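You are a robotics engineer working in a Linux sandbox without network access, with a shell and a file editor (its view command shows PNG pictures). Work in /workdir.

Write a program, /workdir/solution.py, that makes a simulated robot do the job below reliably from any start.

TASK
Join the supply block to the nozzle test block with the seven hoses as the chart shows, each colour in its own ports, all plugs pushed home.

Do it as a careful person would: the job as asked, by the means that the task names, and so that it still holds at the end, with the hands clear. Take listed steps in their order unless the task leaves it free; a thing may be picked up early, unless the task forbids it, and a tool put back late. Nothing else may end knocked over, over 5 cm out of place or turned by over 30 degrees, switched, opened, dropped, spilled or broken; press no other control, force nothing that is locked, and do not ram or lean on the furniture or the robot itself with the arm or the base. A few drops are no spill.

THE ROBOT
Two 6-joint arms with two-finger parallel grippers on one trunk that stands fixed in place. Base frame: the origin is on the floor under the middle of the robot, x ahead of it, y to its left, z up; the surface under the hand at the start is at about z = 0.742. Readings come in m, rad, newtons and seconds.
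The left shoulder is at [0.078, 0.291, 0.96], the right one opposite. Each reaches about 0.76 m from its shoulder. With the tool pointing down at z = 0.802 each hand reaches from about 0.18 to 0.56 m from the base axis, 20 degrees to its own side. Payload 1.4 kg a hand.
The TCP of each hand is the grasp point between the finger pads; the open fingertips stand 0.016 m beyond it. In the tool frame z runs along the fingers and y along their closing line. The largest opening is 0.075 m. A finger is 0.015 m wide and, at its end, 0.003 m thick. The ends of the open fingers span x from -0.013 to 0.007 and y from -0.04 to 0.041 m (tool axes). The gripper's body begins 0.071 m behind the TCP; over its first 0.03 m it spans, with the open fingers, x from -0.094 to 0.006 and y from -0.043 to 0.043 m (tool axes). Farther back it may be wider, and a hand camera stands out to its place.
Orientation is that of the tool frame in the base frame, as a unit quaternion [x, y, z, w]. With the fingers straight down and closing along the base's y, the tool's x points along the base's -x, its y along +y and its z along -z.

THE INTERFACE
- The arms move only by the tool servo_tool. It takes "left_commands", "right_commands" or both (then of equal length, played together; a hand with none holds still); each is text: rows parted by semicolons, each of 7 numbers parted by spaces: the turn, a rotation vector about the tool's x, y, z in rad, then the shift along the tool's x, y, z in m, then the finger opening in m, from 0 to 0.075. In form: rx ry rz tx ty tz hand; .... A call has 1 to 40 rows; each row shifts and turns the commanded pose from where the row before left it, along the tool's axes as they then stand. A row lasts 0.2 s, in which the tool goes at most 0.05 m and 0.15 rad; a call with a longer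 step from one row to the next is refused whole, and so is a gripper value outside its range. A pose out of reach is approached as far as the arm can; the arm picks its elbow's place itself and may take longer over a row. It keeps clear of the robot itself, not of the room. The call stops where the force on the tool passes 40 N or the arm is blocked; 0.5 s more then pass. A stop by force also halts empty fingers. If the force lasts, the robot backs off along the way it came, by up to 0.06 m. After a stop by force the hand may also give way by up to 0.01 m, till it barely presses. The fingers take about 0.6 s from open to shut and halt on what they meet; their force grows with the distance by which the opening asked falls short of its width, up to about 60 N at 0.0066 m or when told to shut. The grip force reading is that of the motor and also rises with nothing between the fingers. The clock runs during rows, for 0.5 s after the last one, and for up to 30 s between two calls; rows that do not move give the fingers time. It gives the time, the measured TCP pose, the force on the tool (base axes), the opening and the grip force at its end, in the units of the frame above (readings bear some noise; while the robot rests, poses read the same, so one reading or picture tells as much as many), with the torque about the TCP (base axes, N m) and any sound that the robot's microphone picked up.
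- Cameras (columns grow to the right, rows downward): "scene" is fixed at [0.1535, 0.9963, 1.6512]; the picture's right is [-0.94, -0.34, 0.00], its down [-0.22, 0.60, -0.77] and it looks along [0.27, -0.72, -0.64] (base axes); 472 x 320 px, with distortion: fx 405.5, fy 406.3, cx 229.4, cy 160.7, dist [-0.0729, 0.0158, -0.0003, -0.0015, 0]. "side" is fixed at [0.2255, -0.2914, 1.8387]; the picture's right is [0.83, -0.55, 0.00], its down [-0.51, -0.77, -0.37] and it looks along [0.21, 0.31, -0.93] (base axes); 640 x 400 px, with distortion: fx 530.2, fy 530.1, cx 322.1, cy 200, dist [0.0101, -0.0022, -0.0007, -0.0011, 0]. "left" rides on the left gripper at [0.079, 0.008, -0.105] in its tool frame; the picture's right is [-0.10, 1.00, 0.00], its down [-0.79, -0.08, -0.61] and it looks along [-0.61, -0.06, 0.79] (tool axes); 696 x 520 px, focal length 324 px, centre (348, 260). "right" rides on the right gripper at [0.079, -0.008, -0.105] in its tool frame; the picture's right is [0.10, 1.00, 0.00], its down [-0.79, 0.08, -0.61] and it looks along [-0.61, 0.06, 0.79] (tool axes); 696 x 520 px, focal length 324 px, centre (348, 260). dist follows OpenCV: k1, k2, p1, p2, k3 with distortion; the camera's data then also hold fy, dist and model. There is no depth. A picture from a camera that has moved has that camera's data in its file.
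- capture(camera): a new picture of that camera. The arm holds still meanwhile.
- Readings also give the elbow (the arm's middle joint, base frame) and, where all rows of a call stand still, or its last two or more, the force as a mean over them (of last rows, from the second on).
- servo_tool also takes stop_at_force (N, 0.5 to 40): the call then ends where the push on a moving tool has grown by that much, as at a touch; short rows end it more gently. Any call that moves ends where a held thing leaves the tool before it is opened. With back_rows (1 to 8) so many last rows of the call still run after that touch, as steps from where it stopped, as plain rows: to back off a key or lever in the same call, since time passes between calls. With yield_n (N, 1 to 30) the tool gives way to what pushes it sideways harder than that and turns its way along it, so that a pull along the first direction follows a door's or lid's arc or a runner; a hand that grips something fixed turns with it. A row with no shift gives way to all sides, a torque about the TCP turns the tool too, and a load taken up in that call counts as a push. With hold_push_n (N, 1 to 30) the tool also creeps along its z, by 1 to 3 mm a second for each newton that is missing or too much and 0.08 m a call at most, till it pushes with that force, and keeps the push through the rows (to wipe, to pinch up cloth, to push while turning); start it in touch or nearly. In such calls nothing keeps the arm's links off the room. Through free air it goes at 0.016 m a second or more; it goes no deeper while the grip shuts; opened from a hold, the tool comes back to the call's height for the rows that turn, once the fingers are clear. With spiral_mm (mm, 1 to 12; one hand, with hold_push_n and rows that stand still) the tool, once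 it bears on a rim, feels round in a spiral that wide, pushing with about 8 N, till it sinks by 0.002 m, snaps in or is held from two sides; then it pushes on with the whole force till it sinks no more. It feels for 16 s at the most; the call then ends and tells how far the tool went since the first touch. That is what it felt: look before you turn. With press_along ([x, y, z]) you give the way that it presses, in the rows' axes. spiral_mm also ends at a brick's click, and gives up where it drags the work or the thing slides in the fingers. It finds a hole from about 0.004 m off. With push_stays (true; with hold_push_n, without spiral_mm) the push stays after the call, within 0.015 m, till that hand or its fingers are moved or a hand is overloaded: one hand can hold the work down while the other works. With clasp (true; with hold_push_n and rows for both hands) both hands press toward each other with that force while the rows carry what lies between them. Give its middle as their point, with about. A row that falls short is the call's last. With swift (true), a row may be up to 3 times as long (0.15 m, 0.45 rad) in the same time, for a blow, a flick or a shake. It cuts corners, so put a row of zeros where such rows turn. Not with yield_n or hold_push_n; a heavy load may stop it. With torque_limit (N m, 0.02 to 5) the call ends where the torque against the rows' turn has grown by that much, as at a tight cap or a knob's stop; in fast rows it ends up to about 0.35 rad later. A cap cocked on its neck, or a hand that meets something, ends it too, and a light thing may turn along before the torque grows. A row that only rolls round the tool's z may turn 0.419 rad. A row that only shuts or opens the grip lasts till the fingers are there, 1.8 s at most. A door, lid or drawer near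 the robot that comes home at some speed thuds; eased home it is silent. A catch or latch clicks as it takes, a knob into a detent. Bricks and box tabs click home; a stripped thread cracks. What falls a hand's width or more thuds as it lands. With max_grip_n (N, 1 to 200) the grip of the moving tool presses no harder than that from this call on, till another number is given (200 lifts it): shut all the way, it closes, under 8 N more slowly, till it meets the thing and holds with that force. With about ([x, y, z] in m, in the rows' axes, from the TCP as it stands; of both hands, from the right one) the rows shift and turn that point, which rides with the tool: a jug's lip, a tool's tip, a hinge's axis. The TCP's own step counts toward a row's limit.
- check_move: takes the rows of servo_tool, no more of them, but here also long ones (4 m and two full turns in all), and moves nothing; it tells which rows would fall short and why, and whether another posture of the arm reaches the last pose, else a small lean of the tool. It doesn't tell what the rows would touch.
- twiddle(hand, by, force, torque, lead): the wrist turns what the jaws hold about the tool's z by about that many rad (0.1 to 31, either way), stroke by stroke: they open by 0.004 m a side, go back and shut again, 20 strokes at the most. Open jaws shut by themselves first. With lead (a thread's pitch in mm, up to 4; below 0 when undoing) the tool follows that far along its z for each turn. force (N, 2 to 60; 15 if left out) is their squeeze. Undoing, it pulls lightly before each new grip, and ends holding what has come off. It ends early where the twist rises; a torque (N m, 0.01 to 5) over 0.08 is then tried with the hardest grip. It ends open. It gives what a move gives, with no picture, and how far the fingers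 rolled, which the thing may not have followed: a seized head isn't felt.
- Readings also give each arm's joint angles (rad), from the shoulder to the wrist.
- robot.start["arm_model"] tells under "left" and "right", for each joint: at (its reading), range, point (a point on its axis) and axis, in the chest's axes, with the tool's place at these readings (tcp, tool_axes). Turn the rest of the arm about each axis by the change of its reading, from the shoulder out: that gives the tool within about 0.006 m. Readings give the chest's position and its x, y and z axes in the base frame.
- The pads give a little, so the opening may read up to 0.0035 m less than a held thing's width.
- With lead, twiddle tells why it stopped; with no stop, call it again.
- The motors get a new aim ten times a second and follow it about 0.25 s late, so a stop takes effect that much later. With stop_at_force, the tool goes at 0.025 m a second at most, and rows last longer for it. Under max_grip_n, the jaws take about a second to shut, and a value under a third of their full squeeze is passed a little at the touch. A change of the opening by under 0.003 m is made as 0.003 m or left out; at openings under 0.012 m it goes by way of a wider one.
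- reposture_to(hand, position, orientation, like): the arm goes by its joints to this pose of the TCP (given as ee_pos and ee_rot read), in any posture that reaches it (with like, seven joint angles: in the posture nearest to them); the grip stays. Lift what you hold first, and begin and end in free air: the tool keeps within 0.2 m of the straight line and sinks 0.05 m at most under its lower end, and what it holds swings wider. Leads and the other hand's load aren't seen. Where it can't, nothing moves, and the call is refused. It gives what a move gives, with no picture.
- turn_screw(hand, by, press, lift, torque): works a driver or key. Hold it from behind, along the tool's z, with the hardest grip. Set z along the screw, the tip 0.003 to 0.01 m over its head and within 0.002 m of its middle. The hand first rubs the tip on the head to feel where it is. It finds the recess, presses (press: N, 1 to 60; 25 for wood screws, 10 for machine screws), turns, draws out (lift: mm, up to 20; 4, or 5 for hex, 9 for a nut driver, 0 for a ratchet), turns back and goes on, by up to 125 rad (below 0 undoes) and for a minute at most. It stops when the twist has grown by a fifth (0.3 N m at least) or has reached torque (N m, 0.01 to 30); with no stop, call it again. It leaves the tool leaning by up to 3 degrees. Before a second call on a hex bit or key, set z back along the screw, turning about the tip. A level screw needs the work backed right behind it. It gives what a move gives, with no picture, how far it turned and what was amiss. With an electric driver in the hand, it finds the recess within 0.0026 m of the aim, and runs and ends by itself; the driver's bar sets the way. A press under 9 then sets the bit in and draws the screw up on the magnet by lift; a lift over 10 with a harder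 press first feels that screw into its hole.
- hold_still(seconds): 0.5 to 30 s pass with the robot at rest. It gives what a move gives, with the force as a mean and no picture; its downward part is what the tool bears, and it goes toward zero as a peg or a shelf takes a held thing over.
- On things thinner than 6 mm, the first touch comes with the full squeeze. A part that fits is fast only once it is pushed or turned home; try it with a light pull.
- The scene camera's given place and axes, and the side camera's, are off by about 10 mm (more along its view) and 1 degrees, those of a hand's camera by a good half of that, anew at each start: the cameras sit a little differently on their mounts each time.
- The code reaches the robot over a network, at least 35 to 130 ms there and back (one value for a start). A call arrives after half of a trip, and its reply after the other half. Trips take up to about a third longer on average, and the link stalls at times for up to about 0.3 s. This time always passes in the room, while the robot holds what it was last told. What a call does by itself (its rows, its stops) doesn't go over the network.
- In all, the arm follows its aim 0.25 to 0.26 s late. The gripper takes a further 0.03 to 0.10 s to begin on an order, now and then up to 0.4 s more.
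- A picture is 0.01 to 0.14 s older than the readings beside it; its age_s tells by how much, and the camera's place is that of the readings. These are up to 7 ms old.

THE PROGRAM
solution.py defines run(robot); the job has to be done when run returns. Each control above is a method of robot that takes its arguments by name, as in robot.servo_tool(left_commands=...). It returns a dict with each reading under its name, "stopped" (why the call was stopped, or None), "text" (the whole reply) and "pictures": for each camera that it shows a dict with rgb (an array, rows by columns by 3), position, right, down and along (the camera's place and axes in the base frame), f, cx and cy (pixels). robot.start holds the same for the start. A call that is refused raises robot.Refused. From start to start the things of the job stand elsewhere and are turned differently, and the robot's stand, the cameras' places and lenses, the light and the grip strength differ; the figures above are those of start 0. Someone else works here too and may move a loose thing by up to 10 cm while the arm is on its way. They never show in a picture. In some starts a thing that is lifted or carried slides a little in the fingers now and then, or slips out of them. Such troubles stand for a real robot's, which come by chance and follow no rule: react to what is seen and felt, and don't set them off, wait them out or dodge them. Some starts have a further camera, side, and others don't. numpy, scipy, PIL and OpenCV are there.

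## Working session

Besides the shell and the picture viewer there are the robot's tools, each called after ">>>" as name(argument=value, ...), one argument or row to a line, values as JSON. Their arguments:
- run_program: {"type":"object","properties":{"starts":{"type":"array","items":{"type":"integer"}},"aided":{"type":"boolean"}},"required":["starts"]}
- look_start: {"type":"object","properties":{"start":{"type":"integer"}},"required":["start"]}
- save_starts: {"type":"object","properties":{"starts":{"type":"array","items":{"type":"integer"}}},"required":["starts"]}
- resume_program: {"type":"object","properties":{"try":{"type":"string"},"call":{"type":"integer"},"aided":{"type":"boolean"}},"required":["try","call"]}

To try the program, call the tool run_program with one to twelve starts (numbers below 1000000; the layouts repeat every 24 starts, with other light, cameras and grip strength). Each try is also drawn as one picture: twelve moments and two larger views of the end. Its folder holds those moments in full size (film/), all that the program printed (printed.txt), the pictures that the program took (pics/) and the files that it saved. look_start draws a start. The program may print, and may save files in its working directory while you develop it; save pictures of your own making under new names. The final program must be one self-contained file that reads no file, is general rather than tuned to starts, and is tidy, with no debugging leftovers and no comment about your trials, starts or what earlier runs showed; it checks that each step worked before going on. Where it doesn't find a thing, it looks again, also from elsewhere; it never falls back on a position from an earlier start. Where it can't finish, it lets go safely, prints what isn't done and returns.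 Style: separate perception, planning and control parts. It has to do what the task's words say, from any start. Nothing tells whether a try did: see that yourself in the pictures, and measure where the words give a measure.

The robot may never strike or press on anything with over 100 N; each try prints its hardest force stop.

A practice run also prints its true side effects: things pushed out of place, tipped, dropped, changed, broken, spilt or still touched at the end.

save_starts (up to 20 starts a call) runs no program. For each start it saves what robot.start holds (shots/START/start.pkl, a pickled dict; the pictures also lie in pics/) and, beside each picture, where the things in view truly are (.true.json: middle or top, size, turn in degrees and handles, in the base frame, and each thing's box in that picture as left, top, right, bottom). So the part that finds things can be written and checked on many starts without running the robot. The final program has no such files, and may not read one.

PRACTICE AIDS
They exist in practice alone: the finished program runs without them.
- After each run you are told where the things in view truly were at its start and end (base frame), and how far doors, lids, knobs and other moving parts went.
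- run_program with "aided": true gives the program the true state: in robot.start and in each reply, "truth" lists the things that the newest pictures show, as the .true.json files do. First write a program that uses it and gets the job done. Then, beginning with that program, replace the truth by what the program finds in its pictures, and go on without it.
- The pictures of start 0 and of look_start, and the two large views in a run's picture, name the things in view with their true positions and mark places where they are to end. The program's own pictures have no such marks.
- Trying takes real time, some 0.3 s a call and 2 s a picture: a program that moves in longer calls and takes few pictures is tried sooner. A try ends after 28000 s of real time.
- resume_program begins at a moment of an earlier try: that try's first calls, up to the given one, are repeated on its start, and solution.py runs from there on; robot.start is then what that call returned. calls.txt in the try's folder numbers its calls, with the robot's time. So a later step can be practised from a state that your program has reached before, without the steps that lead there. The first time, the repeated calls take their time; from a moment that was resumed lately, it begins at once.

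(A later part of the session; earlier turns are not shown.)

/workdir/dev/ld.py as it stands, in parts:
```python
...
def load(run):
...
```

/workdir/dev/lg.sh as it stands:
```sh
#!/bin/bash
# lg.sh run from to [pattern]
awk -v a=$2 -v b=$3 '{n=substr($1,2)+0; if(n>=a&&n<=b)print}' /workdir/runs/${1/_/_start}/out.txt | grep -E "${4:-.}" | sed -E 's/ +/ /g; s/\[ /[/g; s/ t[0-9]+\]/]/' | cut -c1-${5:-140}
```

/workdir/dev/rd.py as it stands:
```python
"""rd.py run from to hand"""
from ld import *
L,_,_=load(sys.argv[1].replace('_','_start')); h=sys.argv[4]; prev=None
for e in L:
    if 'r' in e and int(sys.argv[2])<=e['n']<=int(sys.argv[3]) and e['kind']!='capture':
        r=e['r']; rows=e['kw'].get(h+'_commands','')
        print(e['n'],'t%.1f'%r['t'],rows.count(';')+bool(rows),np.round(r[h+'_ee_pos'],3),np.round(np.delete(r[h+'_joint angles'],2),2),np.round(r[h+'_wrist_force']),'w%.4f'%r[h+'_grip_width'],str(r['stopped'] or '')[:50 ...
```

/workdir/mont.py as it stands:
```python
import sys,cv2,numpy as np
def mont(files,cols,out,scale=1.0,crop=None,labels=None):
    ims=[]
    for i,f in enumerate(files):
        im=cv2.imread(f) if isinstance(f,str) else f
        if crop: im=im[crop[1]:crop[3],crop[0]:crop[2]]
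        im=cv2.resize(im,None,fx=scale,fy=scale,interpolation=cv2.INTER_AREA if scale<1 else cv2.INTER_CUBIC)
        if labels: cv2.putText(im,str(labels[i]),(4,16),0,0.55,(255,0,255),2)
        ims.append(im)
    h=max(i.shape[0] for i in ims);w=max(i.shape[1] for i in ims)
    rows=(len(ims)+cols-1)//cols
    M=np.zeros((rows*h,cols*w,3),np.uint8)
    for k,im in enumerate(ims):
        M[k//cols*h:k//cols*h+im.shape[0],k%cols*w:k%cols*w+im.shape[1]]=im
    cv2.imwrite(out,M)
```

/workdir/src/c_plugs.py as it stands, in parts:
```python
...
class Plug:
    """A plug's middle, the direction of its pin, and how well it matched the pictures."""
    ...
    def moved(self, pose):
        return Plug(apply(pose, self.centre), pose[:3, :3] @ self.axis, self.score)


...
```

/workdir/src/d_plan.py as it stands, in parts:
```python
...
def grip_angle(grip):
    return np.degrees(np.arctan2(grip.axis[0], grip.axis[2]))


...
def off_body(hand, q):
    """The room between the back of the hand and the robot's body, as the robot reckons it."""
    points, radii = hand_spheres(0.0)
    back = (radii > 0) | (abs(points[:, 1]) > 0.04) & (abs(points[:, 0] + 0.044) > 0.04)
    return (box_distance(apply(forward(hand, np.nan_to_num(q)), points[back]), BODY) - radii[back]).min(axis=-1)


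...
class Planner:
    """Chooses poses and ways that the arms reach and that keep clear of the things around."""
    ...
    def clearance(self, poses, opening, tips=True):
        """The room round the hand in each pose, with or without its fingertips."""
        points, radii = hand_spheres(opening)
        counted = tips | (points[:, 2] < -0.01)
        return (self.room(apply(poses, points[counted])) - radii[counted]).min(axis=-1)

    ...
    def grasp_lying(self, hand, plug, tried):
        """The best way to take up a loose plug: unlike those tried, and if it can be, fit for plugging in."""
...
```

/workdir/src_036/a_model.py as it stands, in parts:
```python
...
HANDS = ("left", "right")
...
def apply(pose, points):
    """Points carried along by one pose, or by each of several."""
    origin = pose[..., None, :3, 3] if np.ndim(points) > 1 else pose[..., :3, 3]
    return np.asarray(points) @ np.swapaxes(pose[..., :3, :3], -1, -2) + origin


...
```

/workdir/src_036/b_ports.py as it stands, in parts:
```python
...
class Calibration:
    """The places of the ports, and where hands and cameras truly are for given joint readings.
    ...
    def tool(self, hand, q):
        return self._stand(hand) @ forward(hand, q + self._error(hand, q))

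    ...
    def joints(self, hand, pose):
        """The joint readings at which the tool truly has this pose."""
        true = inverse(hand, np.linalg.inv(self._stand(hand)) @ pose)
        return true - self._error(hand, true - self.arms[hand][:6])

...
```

View /workdir/v/n.png

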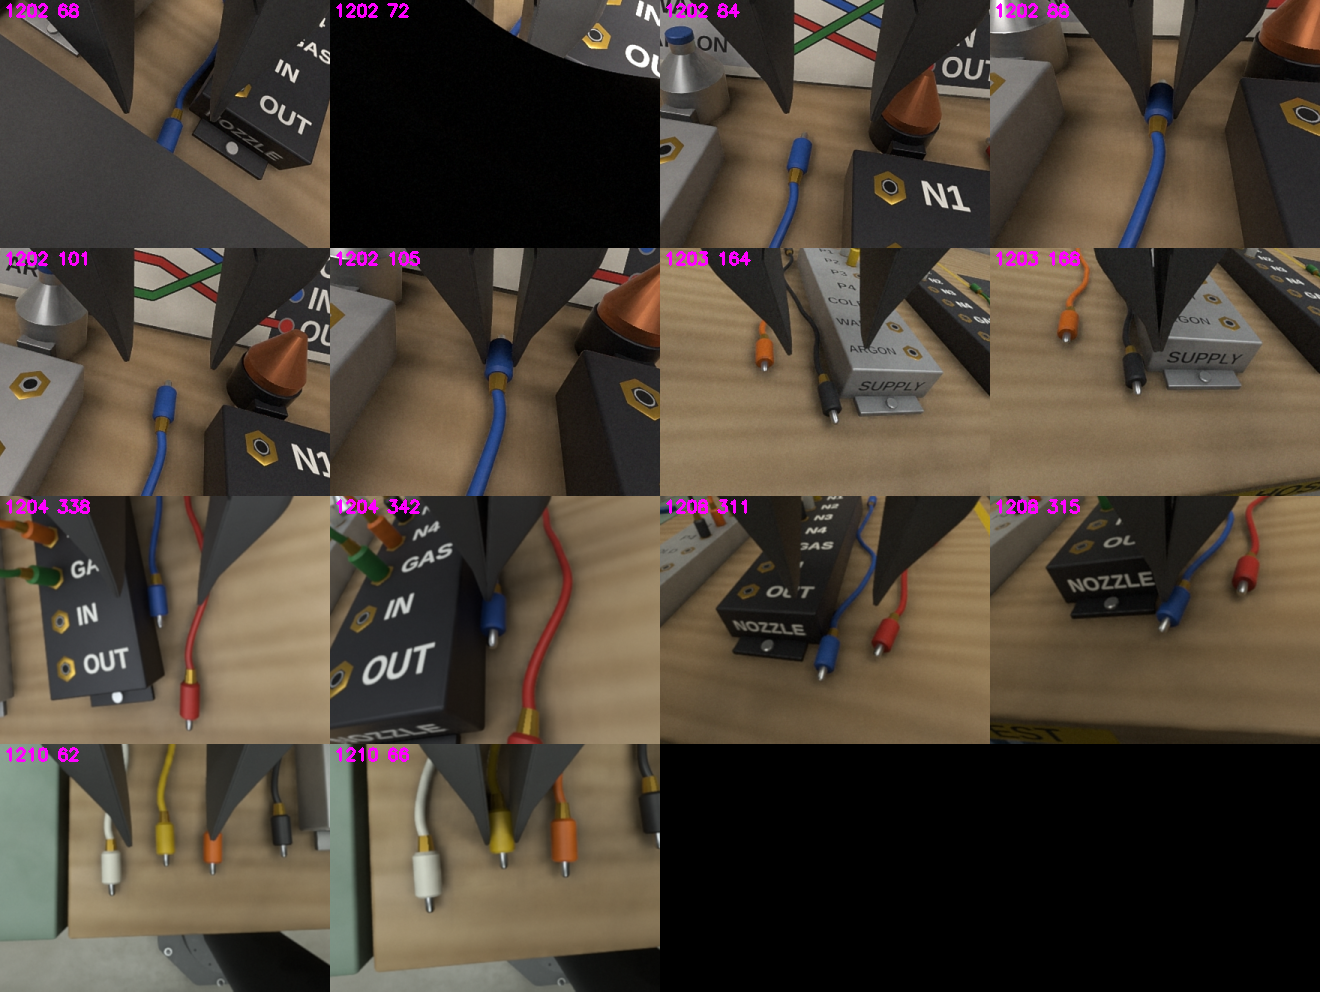

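```bash
cd /workdir; export OMP_NUM_THREADS=1; bash dev/lg.sh 036_122 57 92 'best|close|pick|held|SET|!!' 170; python3 dev/rd.py 036_122 67 74 right; bash dev/lg.sh 035_98 57 85 'best|close|pick|held|SET|!!' 170; bash dev/lg.sh 034_74 57 85 'best|close|pick|held|SET|!!' 170; cat > dev/r5.py <<'E'
from ld import *
run,n,hand='036_start122',72,'right'
L=pickle.load(open('/workdir/runs/%s/log.pkl'%run,'rb')); EV=pickle.load(open('/workdir/runs/%s/ev.pkl'%run,'rb'))
st=[e for e in L if e['kind']=='snap' and e['n']==n][0]['state']
cal=Calibration.__new__(Calibration); cal.__dict__.update(st['cal']); P=Planner(cal,{})
e=[e for e in L if e['kind']=='capture' and e['n']==n][0]; print('camera',e['camera'][:3,3],'off_body',off_body(hand,e['q']),'clear',P.clearance(cal.tool(hand,e['q']),.028,False))
for ev in EV:
    if ev['n']<=n and ev['kind'] in('lying','close'):
        for h in HANDS:
            plug=Plug(**ev['plug']); g=P.grasp_lying(h,plug,[]); print(ev['n'],plug.centre.round(3),h,'%.2f'%g.cost,'angle %.0f'%grip_angle(plug.moved(np.linalg.inv(g.pose))),'body %.3f'%off_body(h,cal.joints(h,g.pose)),apply(g.pose,[.08,0,-.104]).round(3))
E
python3 dev/r5.py
```

```text
[63] best cost 3.43 right
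[66] best cost 3.43 right
[68] close blue 0.44 T[201 -196 747] tilt 90 d[9.4 -0.4 -1.5]
[70] pick right angle 110 open 0.022 cost 5.82 [10.1 -2.1 15.2] roll -0.19
[72] held blue 0.38 w 0.0115 angle 110 [9.1 0.6 12.3] T[200 -193 748] tilt 92 d[8.8 0.9 -1.1]
[72] SETBACK the fingers did not close on the plug
[82] best cost 2.45 right
[84] close blue 0.65 T[496 -163 747] tilt 90 d[1.4 -2.3 -1.3]
[86] pick right angle -75 open 0.019 cost 2.45 [4.2 -0.8 8.1] roll -0.00
[88] held blue 0.52 w 0.0129 angle -75 [3.8 0.7 10.4] T[496 -164 747] tilt 91 d[2.3 -0.2 -3.5]
67 t95.8 18 [ 0.2   -0.188  0.815] [0.73 0.34 2.24 0.85 1.7  0.3 ] [-0. -1.  0.] w0.0439 
69 t99.1 9 [ 0.223 -0.188  0.781] [0.68 0.46 2.22 0.71 1.71 0.17] [-1. -0.  1.] w0.0221 
70 t100.7 5 [ 0.218 -0.19   0.762] [0.68 0.5  2.27 0.61 1.7  0.17] [ 2.  2. 11.] w0.0219 
71 t101.6 1 [ 0.217 -0.189  0.761] [0.68 0.51 2.27 0.61 1.7  0.18] [2. 3. 8.] w0.0115 
73 t103.7 0 [ 0.217 -0.189  0.761] [0.68 0.51 2.27 0.61 1.7  0.18] [ 1.  2. 10.] w0.0115 
74 t109.2 1 [ 0.218 -0.189  0.762] [0.68 0.51 2.26 0.62 1.7  0.18] [ 2.  4. 11.] w0.0260 
[63] best cost 3.36 right
[66] best cost 3.36 right
[68] close blue 0.34 T[202 -195 747] tilt 90 d[9.3 -0.7 0. ]
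[68] SETBACK the plug is no longer where it was seen
[77] best cost 2.45 right
[79] close blue 0.66 T[497 -163 747] tilt 90 d[-0. -1.4 -1. ]
[81] pick right angle -75 open 0.019 cost 2.45 [2.4 -1.2 7.9] roll -0.00
[83] held blue 0.54 w 0.0130 angle -75 [1.3 0.1 9.3] T[497 -163 747] tilt 90 d[1.2 -1.1 -2. ]
[63] best cost 2.95 left
[64] SETBACK the arm was stopped on its way
[73] best cost 2.45 right
[75] close blue 0.65 T[497 -163 747] tilt 90 d[0.8 -0.6 -1. ]
[77] pick right angle -75 open 0.019 cost 2.45 [0.8 0.9 8.9] roll -0.00
[79] held blue 0.53 w 0.0129 angle -75 [0.1 0.1 10.3] T[497 -165 747] tilt 90 d[2.2 -0.3 -2. ]
camera [ 0.1561 -0.2102  0.8775] off_body 0.012668252318574172 clear 0.0007008984293948028
63 [ 0.201 -0.197  0.746] left 3.79 angle 80 body 0.013 [ 0.144 -0.21   0.872]
63 [ 0.201 -0.197  0.746] right 3.43 angle 81 body 0.012 [ 0.139 -0.198  0.87 ]
63 [0.587 0.213 0.746] left 50.19 angle 51 body 0.336 [0.53  0.211 0.873]
63 [0.587 0.213 0.746] right 146.57 angle 60 body 0.165 [0.641 0.228 0.873]
68 [ 0.21  -0.196  0.745] left 7.32 angle 96 body 0.019 [ 0.174 -0.188  0.879]
68 [ 0.21  -0.196  0.745] right 5.82 angle 109 body 0.011 [ 0.149 -0.205  0.869]
```

```bash
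cd /workdir && ls && wc -l src/*.py solution.py && cmp solution.py runs/037_start1200/solution.py && echo same && cat final.py | head -60
```

```text
build.py
dev
ed.py
final.py
mont.py
pics
runs
shots
solution.py
src
src_036
start0
v
   193 src/a_model.py
   305 src/b_ports.py
   273 src/c_plugs.py
   367 src/d_plan.py
   116 src/e_control.py
   504 src/f_job.py
  1730 solution.py
  3488 total
same
"""final.py -> the delivered solution.py"""
import glob
s=''.join(l for f in sorted(glob.glob('/workdir/src/*.py')) for l in open(f) if not l.rstrip().endswith('# dev'))
compile(s,'solution.py','exec'); open('/workdir/solution.py','w').write(s)
print(len(s.splitlines()),'lines; long:',[(i+1,len(l)) for i,l in enumerate(s.splitlines()) if len(l)>120])
```

```bash
cd /workdir && cat src/d_plan.py | cut -c1-140 | head -420
```

```text
# ======================================================================================
# Planning
# ======================================================================================

GRIP_POINT = np.array([0.0022, 0.0, 0.0105])  # where a plug's middle is to be in the tool frame
# Degrees from the fingers to the pin for plugging in. With less the gripper's body is in the
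# hose's way, with more its camera meets the table.
GRIP_ANGLE = 54.0
GOOD_GRIP = Plug(GRIP_POINT, turn(1, np.radians(GRIP_ANGLE)) @ UP)
HOVER = 0.013  # of a pin over its port
# Boxes in the base frame: the table, and the robot's own plate, mast and shoulders.
TABLE = [([0.1, -1, 0], [1.2, 1, TABLE_Z])]
BODY = [([-0.1, -0.46, 0.79], [0.162, 0.46, 0.862]), ([-0.1, -0.04, 0], [0.01, 0.04, 2]),
        ([-0.1, 0.24, 0.8], [0.12, 0.36, 1.0]), ([-0.1, -0.36, 0.8], [0.12, -0.24, 1.0])]


def grip_angle(grip):
    return np.degrees(np.arctan2(grip.axis[0], grip.axis[2]))


def facing(pose):
    """The level direction in which the fingers point."""
    return unit(pose[..., :3, 2] * [1, 1, 0])


def run_up(pose):
    """Where a held plug comes from on its way to hover over a port: from outside the hoses' arches."""
    return shifted(pose, 0.04 * UP - 0.025 * facing(pose))


def grasp_poses(plug, angles, directions):
    """Tool poses that hold the plug at these grip angles, the fingers coming in these directions."""
    angles = np.radians(angles)[..., None]
    ahead = unit(directions - (directions @ plug.axis)[..., None] * plug.axis) * np.sign(angles)
    x = np.sin(angles) * plug.axis - np.cos(angles) * ahead
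    z = np.cos(angles) * plug.axis + np.sin(angles) * ahead
    axes = np.stack([x, np.cross(z, x), z], axis=-1)
    return frame(axes, plug.centre - axes @ GRIP_POINT)


def upright_pose(grip, heading, tip):
    """The tool pose at that heading in which the held plug points straight down, its tip there."""
    axes = attitude(0.0, grip_angle(grip))
    axes = turn(2, np.radians(heading)) @ swing_to(axes @ grip.axis, -UP) @ axes
    return frame(axes, tip - axes @ grip.tip)


def dangle(poses, grip):
    """Where the free plug hangs when the other is held in the air."""
    leaving = -poses[..., :3, :3] @ grip.axis
    slope, slopes = np.degrees(np.arcsin(leaving[..., 2:])), [-90, -45, 0, 45, 90]
    out = np.interp(slope, slopes, [0.0, 0.07, 0.12, 0.14, 0.138])
    down = np.interp(slope, slopes, [0.3, 0.275, 0.23, 0.183, 0.141])
    return apply(poses, grip.centre) + out * unit(leaving * [1, 1, 0]) - down * UP


def hand_spheres(opening):
    """Spheres that cover the fingers, the gripper's body, the wrist and the camera."""
    shares = np.array([(i, j, 8 - i - j) for i in range(9) for j in range(9 - i)]) / 8
    outer = np.vstack([shares @ [[5, 2.6, 16], [7.5, 31, -68], [-93, 15, -56]], [-13, 4, 2]]) / 1000
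    finger = np.vstack([outer, outer * [1, 0, 1]]) + [0.0, max(opening, 2 * BARREL_RADIUS) / 2, 0.0]
    body = np.column_stack(grid(np.linspace(-0.094, 0.007, 5), np.linspace(-0.045, 0.045, 5), [-0.071, -0.1]))
    rest = np.array([[0.086, 0, -0.114, 0.015], [0.045, 0, -0.115, 0.008],
                     [-0.044, 0, -0.125, 0.035], [-0.044, 0, -0.166, 0.042]])
    points = np.vstack([finger, finger * [1, -1, 1], body, rest[:, :3]])
    return points, np.append(np.zeros(len(points) - len(rest)), rest[:, 3])


def hands_gap(pose, opening, other_poses, other_opening):
    """The room between one hand and the other in each of its poses."""
    (points, radii), (others, other_radii) = hand_spheres(opening), hand_spheres(other_opening)
    points, others = apply(pose, points), apply(other_poses, others)
    gaps = cKDTree(points).query(others, distance_upper_bound=0.1)[0]
    for point, radius in zip(points[radii > 0], radii[radii > 0]):
        gaps = np.minimum(gaps, np.linalg.norm(others - point, axis=-1) - radius)
    return (gaps - other_radii).min(axis=-1)


def box_distance(points, boxes):
    """The distance to the nearest of some boxes; negative inside one."""
    least = np.inf
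    for low, high in boxes:
        beyond = np.maximum(np.array(low) - points, points - np.array(high))
        least = np.minimum(least, np.linalg.norm(np.maximum(beyond, 0), axis=-1)
                           + np.minimum(beyond.max(axis=-1), 0))
    return least


def shortfall(value, wanted):
    return np.maximum(wanted - value, 0)


def off_body(hand, q):
    """The room between the back of the hand and the robot's body, as the robot reckons it."""
    points, radii = hand_spheres(0.0)
    back = (radii > 0) | (abs(points[:, 1]) > 0.04) & (abs(points[:, 0] + 0.044) > 0.04)
    return (box_distance(apply(forward(hand, np.nan_to_num(q)), points[back]), BODY) - radii[back]).min(axis=-1)


def freedom(hand, q):
    """How far a posture is from one that the robot refuses, in rad of its joints."""
    return np.minimum(joint_room(q), 12 * (off_body(hand, q) - 0.008))


@dataclass
class Grasp:
    hand: str
    plug: Plug
    pose: np.ndarray
    back: np.ndarray  # the direction from which the fingers come
    opening: float
    cost: float

    @property
    def sunk(self):
        """The pose a little deeper, in which a fingertip just bears on what the plug lies on."""
        lowest = apply(self.pose, np.vstack(gripper_solids(self.opening)))[:, 2].min()
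        spare = np.clip(lowest - self.plug.centre[2] + BARREL_RADIUS + 0.003, 0.0, 0.005)
        return shifted(self.pose, -spare * unit(self.back + UP))


class Planner:
    """Chooses poses and ways that the arms reach and that keep clear of the things around."""

    # From the middle of the ports: the blocks, their feet, the cones behind them, the chart, the next bench.
    BENCH = [([-0.13, 0.042, 0], [0.13, 0.126, BLOCK_TOP]), ([-0.13, -0.126, 0], [0.13, -0.042, BLOCK_TOP]),
             ([-0.147, 0.053, 0], [0.147, 0.115, 0.745]), ([-0.147, -0.115, 0], [0.147, -0.053, 0.745]),
             ([0.145, 0.054, 0], [0.21, 0.114, 0.82]), ([0.145, -0.114, 0], [0.21, -0.054, 0.82]),
             ([0.22, -0.24, 0], [0.6, 0.2, 0.86]), ([0.26, -0.24, 0], [0.6, 0.24, 1.05]),
             ([0.04, 0.32, 0], [0.26, 0.5, 0.88]), ([-0.1, 0.36, 0], [0.6, 0.9, 0.82])]

    def __init__(self, calibration, seated):
        self.calibration = calibration
        self.seated = seated

    @property
    def bench(self):
        x, y, yaw = self.calibration.rows.mean(axis=0)
        return frame(turn(2, yaw), [x, y, 0.0])

    def floor(self):
        """Closely spaced points on the table and on the blocks' tops."""
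        points = np.column_stack(grid(np.arange(0.1, 0.8, 0.002), np.arange(-0.5, 0.5, 0.002), [TABLE_Z]))
        points[box_distance(apply(np.linalg.inv(self.bench), points), self.BENCH[:2]) < 0, 2] = BLOCK_TOP
        return points

    def arches(self):
        """Points on the seated plugs, and on their hoses up to the top of the arch."""
        angle, points = np.linspace(0, np.pi / 2, 15)[:, None], []
        for index, colour in self.seated.items():
            port = self.calibration.ports[index]
            middle = np.mean([self.calibration.port(hand, colour) for hand in HANDS], axis=0)
            points += [port + 0.008 * UP, port + 0.02 * UP,
                       middle + (port - middle) * np.cos(angle) + (0.034 + 0.098 * np.sin(angle)) * UP]
        return np.vstack(points)

    def room(self, points):
        """The distance from points to the nearest thing that must not be touched."""
        bench = self.bench
        room = np.minimum(box_distance((points - bench[:3, 3]) @ bench[:3, :3], self.BENCH),
                          box_distance(points, TABLE + BODY))
        if self.seated:
            room = np.minimum(room, cKDTree(self.arches()).query(points, distance_upper_bound=0.08)[0] - BARREL_RADIUS)
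        return room

    def clearance(self, poses, opening, tips=True):
        """The room round the hand in each pose, with or without its fingertips."""
        points, radii = hand_spheres(opening)
        counted = tips | (points[:, 2] < -0.01)
        return (self.room(apply(poses, points[counted])) - radii[counted]).min(axis=-1)

    def reach(self, hand, poses):
        return freedom(hand, self.calibration.joints(hand, poses))

    def overlook(self, hand, target, heading, tilt, distance):
        """A pose that views the target, from farther off where the hand would else be near a thing."""
        poses = np.array([view_pose(hand, target, heading, tilt, distance + more, self.calibration.joints)
                          for more in (0.0, 0.03, 0.06, 0.1)])
        return poses[shortfall(self.clearance(poses, WIDE_OPEN), 0.025).argmin()]

    def grasp_lying(self, hand, plug, tried):
        """The best way to take up a loose plug: unlike those tried, and if it can be, fit for plugging in."""
        flat = abs(plug.axis[2]) < 0.5
        if abs(plug.axis[2]) < 0.14:
            plug = Plug(plug.centre, unit(plug.axis * [1, 1, 0]))
        angles, rolls, skews = grid([GRIP_ANGLE + 3, 68, 80, 92, 105, -75, -90, -105] + [25, 40, -25, -45] * (not flat),
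                                    np.radians(np.arange(-24, 25, 6) if flat else np.arange(-180, 180, 20)),
                                    np.radians(np.arange(-16, 17, 8) if flat else [0]))
        ahead = rotation(rolls[:, None] * plug.axis) @ unit(plug.axis * plug.axis[2] - UP + [1e-4, 0, 0])
        # The closing fingers turn a plug that lies a little askew between them.
        poses = frame(turn(2, skews), plug.centre - turn(2, skews) @ plug.centre) @ grasp_poses(plug, angles, ahead)
        back = -ahead if flat else -poses[:, :3, 2]
        reach = np.minimum(self.reach(hand, poses), self.reach(hand, shifted(poses, 0.06 * back)))
        cost = (1.0 * (angles != GRIP_ANGLE + 3) + 1.0 * (angles < 0) + 0.004 * abs(abs(angles) - 75)
                + 4 * poses[:, 2, 1]**2 + 4 * skews**2 + 3 * shortfall(reach, 0.15) + 100 * (reach < 0.03) + (not flat)
                + 100 * shortfall(self.clearance(shifted(poses, 0.05 * back), 0.044), 0.006))
        for old in tried:
            if np.linalg.norm(old.plug.centre - plug.centre) < 0.03:
                cost += 0.7 + 0.8 * (degrees_between(poses[:, :3, 2], old.pose[:3, 2]) < 10)
        grasps = []
        # A narrow opening slips in between the plug and a hose that lies against it.
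        for opening in (0.019,) if len(tried) % 2 else (0.028, 0.022):
            # Once below a block's top, a fingertip may slide down its side.
            total = (cost + 50 * (0.028 - opening) * (1 + 5 * abs(skews))
                     + 400 * shortfall(self.clearance(poses, opening, tips=False), 0.003)
                     + 400 * shortfall(self.clearance(shifted(poses, 0.025 * back), opening), 0.006)
                     + 60 * shortfall(self.clearance(shifted(poses, 0.006 * UP), opening), 0.003))
            best = total.argmin()
            grasps.append(Grasp(hand, plug, poses[best], back[best], opening, total[best]))
        return min(grasps, key=lambda grasp: grasp.cost)

    def grasp_hanging(self, hand, plug, holder_pose, angle):
        """The pose in which to hold a plug that hangs from the other hand, at about that grip angle."""
        inward = turn(2, np.radians(-106 * SIDE[hand]))[:, 0]
        rolls, changes = grid(np.radians(np.arange(-120, 121, 5)), [0, 15, -15, 30, -30])
        angles = np.sign(angle) * np.maximum(abs(angle) + changes, min(abs(angle), GRIP_ANGLE))
        directions = rotation(rolls[:, None] * plug.axis) @ unit(inward - (inward @ plug.axis) * plug.axis)
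        poses = grasp_poses(plug, angles, directions)
        trouble = (10 * shortfall(self.reach(hand, poses), 0.2)
                   + 100 * shortfall(self.clearance(poses, WIDE_OPEN), 0.015)
                   + 100 * shortfall(hands_gap(holder_pose, 0.0, poses, WIDE_OPEN), 0.02))
        best = np.argmin(trouble + 0.008 * degrees_between(directions, inward) + 0.028 * abs(changes) + 0.018 * changes)
        if trouble[best] > 1.7:
            raise Setback("the hanging plug can't be reached")
        return poses[best]

    def presentation(self, hand, grip):
        """The pose from which the free plug hangs over the blocks, within the other hand's reach."""
        meeting = np.array([0.35, -0.045 * SIDE[hand], 0.96])
        headings, tilts = grid(np.arange(-82.0, -57.0, 4.0), np.arange(20.0, 85.0, 2.0))
        poses = frame(attitude(SIDE[hand] * headings, tilts), np.zeros(3))
        poses = shifted(poses, meeting - dangle(poses, grip))
        # A hose that leaves the fingers too steeply may fall over backward.
        cost = (0.03 * shortfall(grip_angle(grip) % 360 - tilts, 22) + 0.002 * tilts + 0.008 * headings
                + 8 * shortfall(self.reach(hand, poses), 0.14))
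        return poses[cost.argmin()]

    def resting_place(self, hand):
        """A plug as it lies when that hand has laid its hose down beside the blocks."""
        centre = apply(self.bench, [-0.13, 0.25 * SIDE[hand], TABLE_Z + BARREL_RADIUS])
        return Plug(np.maximum(centre, [0.27, -1, 0]), -self.bench[:3, 0])

    def hoist(self, hand, plug):
        """The pose that raises a lying hose over its own length."""
        place = (plug.centre - 0.08 * plug.axis) * [1, 1, 0] + 1.1 * UP
        out = place - shoulder(hand)
        heading, distance = np.arctan2(out[1], out[0]), np.hypot(out[0], out[1])
        tilts, distances = grid(np.arange(10.0, 61.0, 5.0), np.arange(0.25, 0.55, 0.02))
        places = shoulder(hand) + np.outer(distances, turn(2, heading)[:, 0]) + out[2] * UP
        poses = frame(attitude(np.degrees(heading), tilts), places)
        cost = 0.002 * tilts + abs(distances - distance) + 3 * shortfall(self.reach(hand, poses), 0.2)
        return poses[cost.argmin()]

    def plugging_heading(self, hand, grip, port):
        """The heading at which to plug in: from outside the block, with little load on the wrist.

        The robot has to accept the pose that is commanded for pressing, far though that is from the true one.
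        """
        headings = SIDE[hand] * np.arange(-125.0, -54.0, 2.5)
        poses = upright_pose(grip, headings, port)
        q = np.nan_to_num(self.calibration.joints(hand, poses))
        lever = levers(hand, q, grip.tip)
        pressed = q - 35 * lever / STIFFNESS
        reach = joint_room(np.array([q, pressed, self.calibration.joints(hand, run_up(poses))])).min(axis=0)
        cost = (0.01 * abs(SIDE[hand] * headings + 87) + 10 * shortfall(reach, 0.15) + 100 * (reach < 0)
                + 40 * shortfall(0.115, abs(lever[:, 3:]).max(axis=1))
                + 100 * shortfall(self.clearance(poses, 0.0), 0.008)
                + 100 * shortfall(off_body(hand, pressed), 0.005))
        return headings[cost.argmin()]

    def watch_pose(self, hand, port, worker_pose, holding, picture):
        """The pose from which a hand watches the other at a port, across that one's line of sight."""
        side, opening = SIDE[hand], 0.0 if holding else 0.03
        x, y, z, headings, tilts = grid(np.arange(-0.12, 0.11, 0.02), side * np.arange(0.09, 0.18, 0.02),
                                        np.arange(0.04, 0.19, 0.02), side * np.arange(-110, 1, 10),
                                        np.arange(10, 53, 7))
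        poses = frame(attitude(headings, tilts), port + np.column_stack([x, y, z]))
        cameras = poses @ self.calibration.mount(hand)
        sight = port - cameras[:, :3, 3]
        around = port + np.column_stack(grid(np.linspace(-0.021, 0.021, 4), [-0.016, 0.016], [0.0, 0.022, 0.044]))
        hidden = 1 - sample(picture.free, pixels(apply(np.linalg.inv(cameras), around))).mean(axis=1)
        crossing = degrees_between(sight * [1, 1, 0], worker_pose[:3, 2] * [1, 1, 0])
        span = np.linalg.norm(poses[:, :3, 3] - worker_pose[:3, 3], axis=1)
        cost = (4 * np.linalg.norm(sight, axis=1) + 10 * hidden + ((crossing - 138) / 25)**2
                + ((degrees_between(sight, -UP) - 65) / 30)**2
                + (degrees_between(sight, cameras[:, :3, 2]) / 75)**2
                + 10 * shortfall(self.reach(hand, poses), 0.15)
                + holding * (30 * shortfall(0.17, span) + 10 * shortfall(span, 0.12) + 0.01 * shortfall(tilts, 40)))
        best = np.argsort(cost)[:500]
        poses, sight = poses[best], unit(sight[best])
        line = port + 0.01 * UP - sight[:, None] * np.arange(0.02, 0.2, 0.008)[:, None]
        cost = (cost[best] + 100 * shortfall(self.room(line).min(axis=1), 0.011)
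                + 150 * shortfall(self.clearance(poses, opening), 0.018)
                + 150 * shortfall(hands_gap(worker_pose, 0.03, poses, opening), 0.025))
        note("watch cost %.2f" % cost.min(), x[best][cost.argmin()].round(2), y[best][cost.argmin()].round(2), z[best][cost.argmin()].round(
        return poses[cost.argmin()]

    def room_along(self, hand, path, opening):
        """The room round a hand along a joint path; shut fingers are taken to hold a plug."""
        poses = self.calibration.tool(hand, path)
        room = np.minimum(self.clearance(poses, opening), off_body(hand, path) - 0.005)
        if not opening:
            plug = apply(poses, [GOOD_GRIP.centre, GOOD_GRIP.tip])
            room = np.minimum(room, (self.room(plug) - [0.01, 0.005]).min(axis=1))
        return room

    def way(self, hand, start, goal, opening):
        """Joint angles from start to goal: straight if there is room, else in a bow."""
        share = np.linspace(0, 1, 25)[:, None]
        first, last = forward(hand, start), forward(hand, goal)
        twist = Rotation.from_matrix(last[:3, :3] @ first[:3, :3].T).as_rotvec()
        straight = frame(rotation(share * twist) @ first[:3, :3], (1 - share) * first[:3, 3] + share * last[:3, 3])
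        by_joints = forward(hand, (1 - share) * start + share * goal)
        bows = unit(np.array([UP, [-0.4, SIDE[hand], 0.7], [1.0, 0.0, 1.0]]))
        hops = [0 * UP] + [size * ((1 - share) * leaving + share * arriving)
                           for size, leaving, arriving in product((0.02, 0.05, 0.1, 0.16), bows, bows)]
        ways = []
        for hop, poses in product(hops, (straight, by_joints)):
            path = inverse(hand, shifted(poses, hop * np.sqrt(4 * share * (1 - share))))
            if joint_room(path).min() > -0.02 and abs(np.diff(path, axis=0)).max() < 0.3:
                room = self.room_along(hand, path, opening)
                lack = shortfall(room, np.interp(share[:, 0], [0, 0.25, 0.75, 1],
                                                 np.minimum([room[0], 1, 1, room[-1]], 0.015)) - 0.003)
                lack += 0.06 * shortfall(joint_room(path), min(0.08, *joint_room(path[[0, -1]])))
                ways.append((lack.max() + 0.04 * hop.max(), len(ways), path))
                if not lack.any():
                    break
        if ways and min(ways)[0] > 0.009: note("tight way", hand, "%.3f %d" % min(ways)[:2], first[:3, 3].round(2), last[:3, 3].round(2), st
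        if not ways or min(ways)[0] > 0.015:
            raise Setback("there is no free way")
        return min(ways)[2]

    def ways(self, starts, goals, openings):
        """Ways for both hands; one goes ahead of the other where they would else meet."""
        paths = {hand: self.way(hand, starts[hand], goal, openings[hand]) for hand, goal in goals.items()}
        if len(paths) == 1:
            return paths
        options = []
        for delays in ((0, 0), (0, 10), (10, 0), (0, 24), (24, 0)):
            timed = {hand: np.pad(paths[hand], ((delay, max(delays) - delay), (0, 0)), "edge")
                     for hand, delay in zip(HANDS, delays)}
            left, right = (self.calibration.tool(hand, timed[hand]) for hand in HANDS)
            gap = min(hands_gap(one, openings["left"], other, openings["right"])
                      for one, other in zip(left[1:-1:2], right[1:-1:2]))
            options.append((-gap, len(options), timed))
            if gap > 0.015:
                break
        if len(options) > 1: note("gaps", np.array([-o[0] for o in options]))  # dev
        return min(options)[2]


def view_pose(hand, target, heading, tilt, distance, joints=inverse):
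    """A tool pose whose camera has the target in the free part of its picture, as far as in reach."""
    shifts = np.arange(-0.14, 0.15, 0.02)
    x, y, lifts, swerves = grid(shifts, shifts, np.radians([0, 6, 12, 18]), [0, 20])
    headings, slope = SIDE[hand] * (heading + swerves), np.radians(74 - tilt)
    axes = attitude(headings, tilt)
    cameras = target - distance * turn(2, np.radians(headings)) @ [np.cos(slope), 0, -np.sin(slope)]
    poses = frame(axes @ turn(1, -lifts), cameras - axes @ CAMERA_MOUNT[hand][:3, 3] + np.column_stack([x, y, 0 * x]))
    cost = np.hypot(x, y) + 0.4 * lifts + 0.006 * swerves + 3 * shortfall(freedom(hand, joints(hand, poses)), 0.25)
    return poses[cost.argmin()]


# ======================================================================================
# The job, step by step
# ======================================================================================
```

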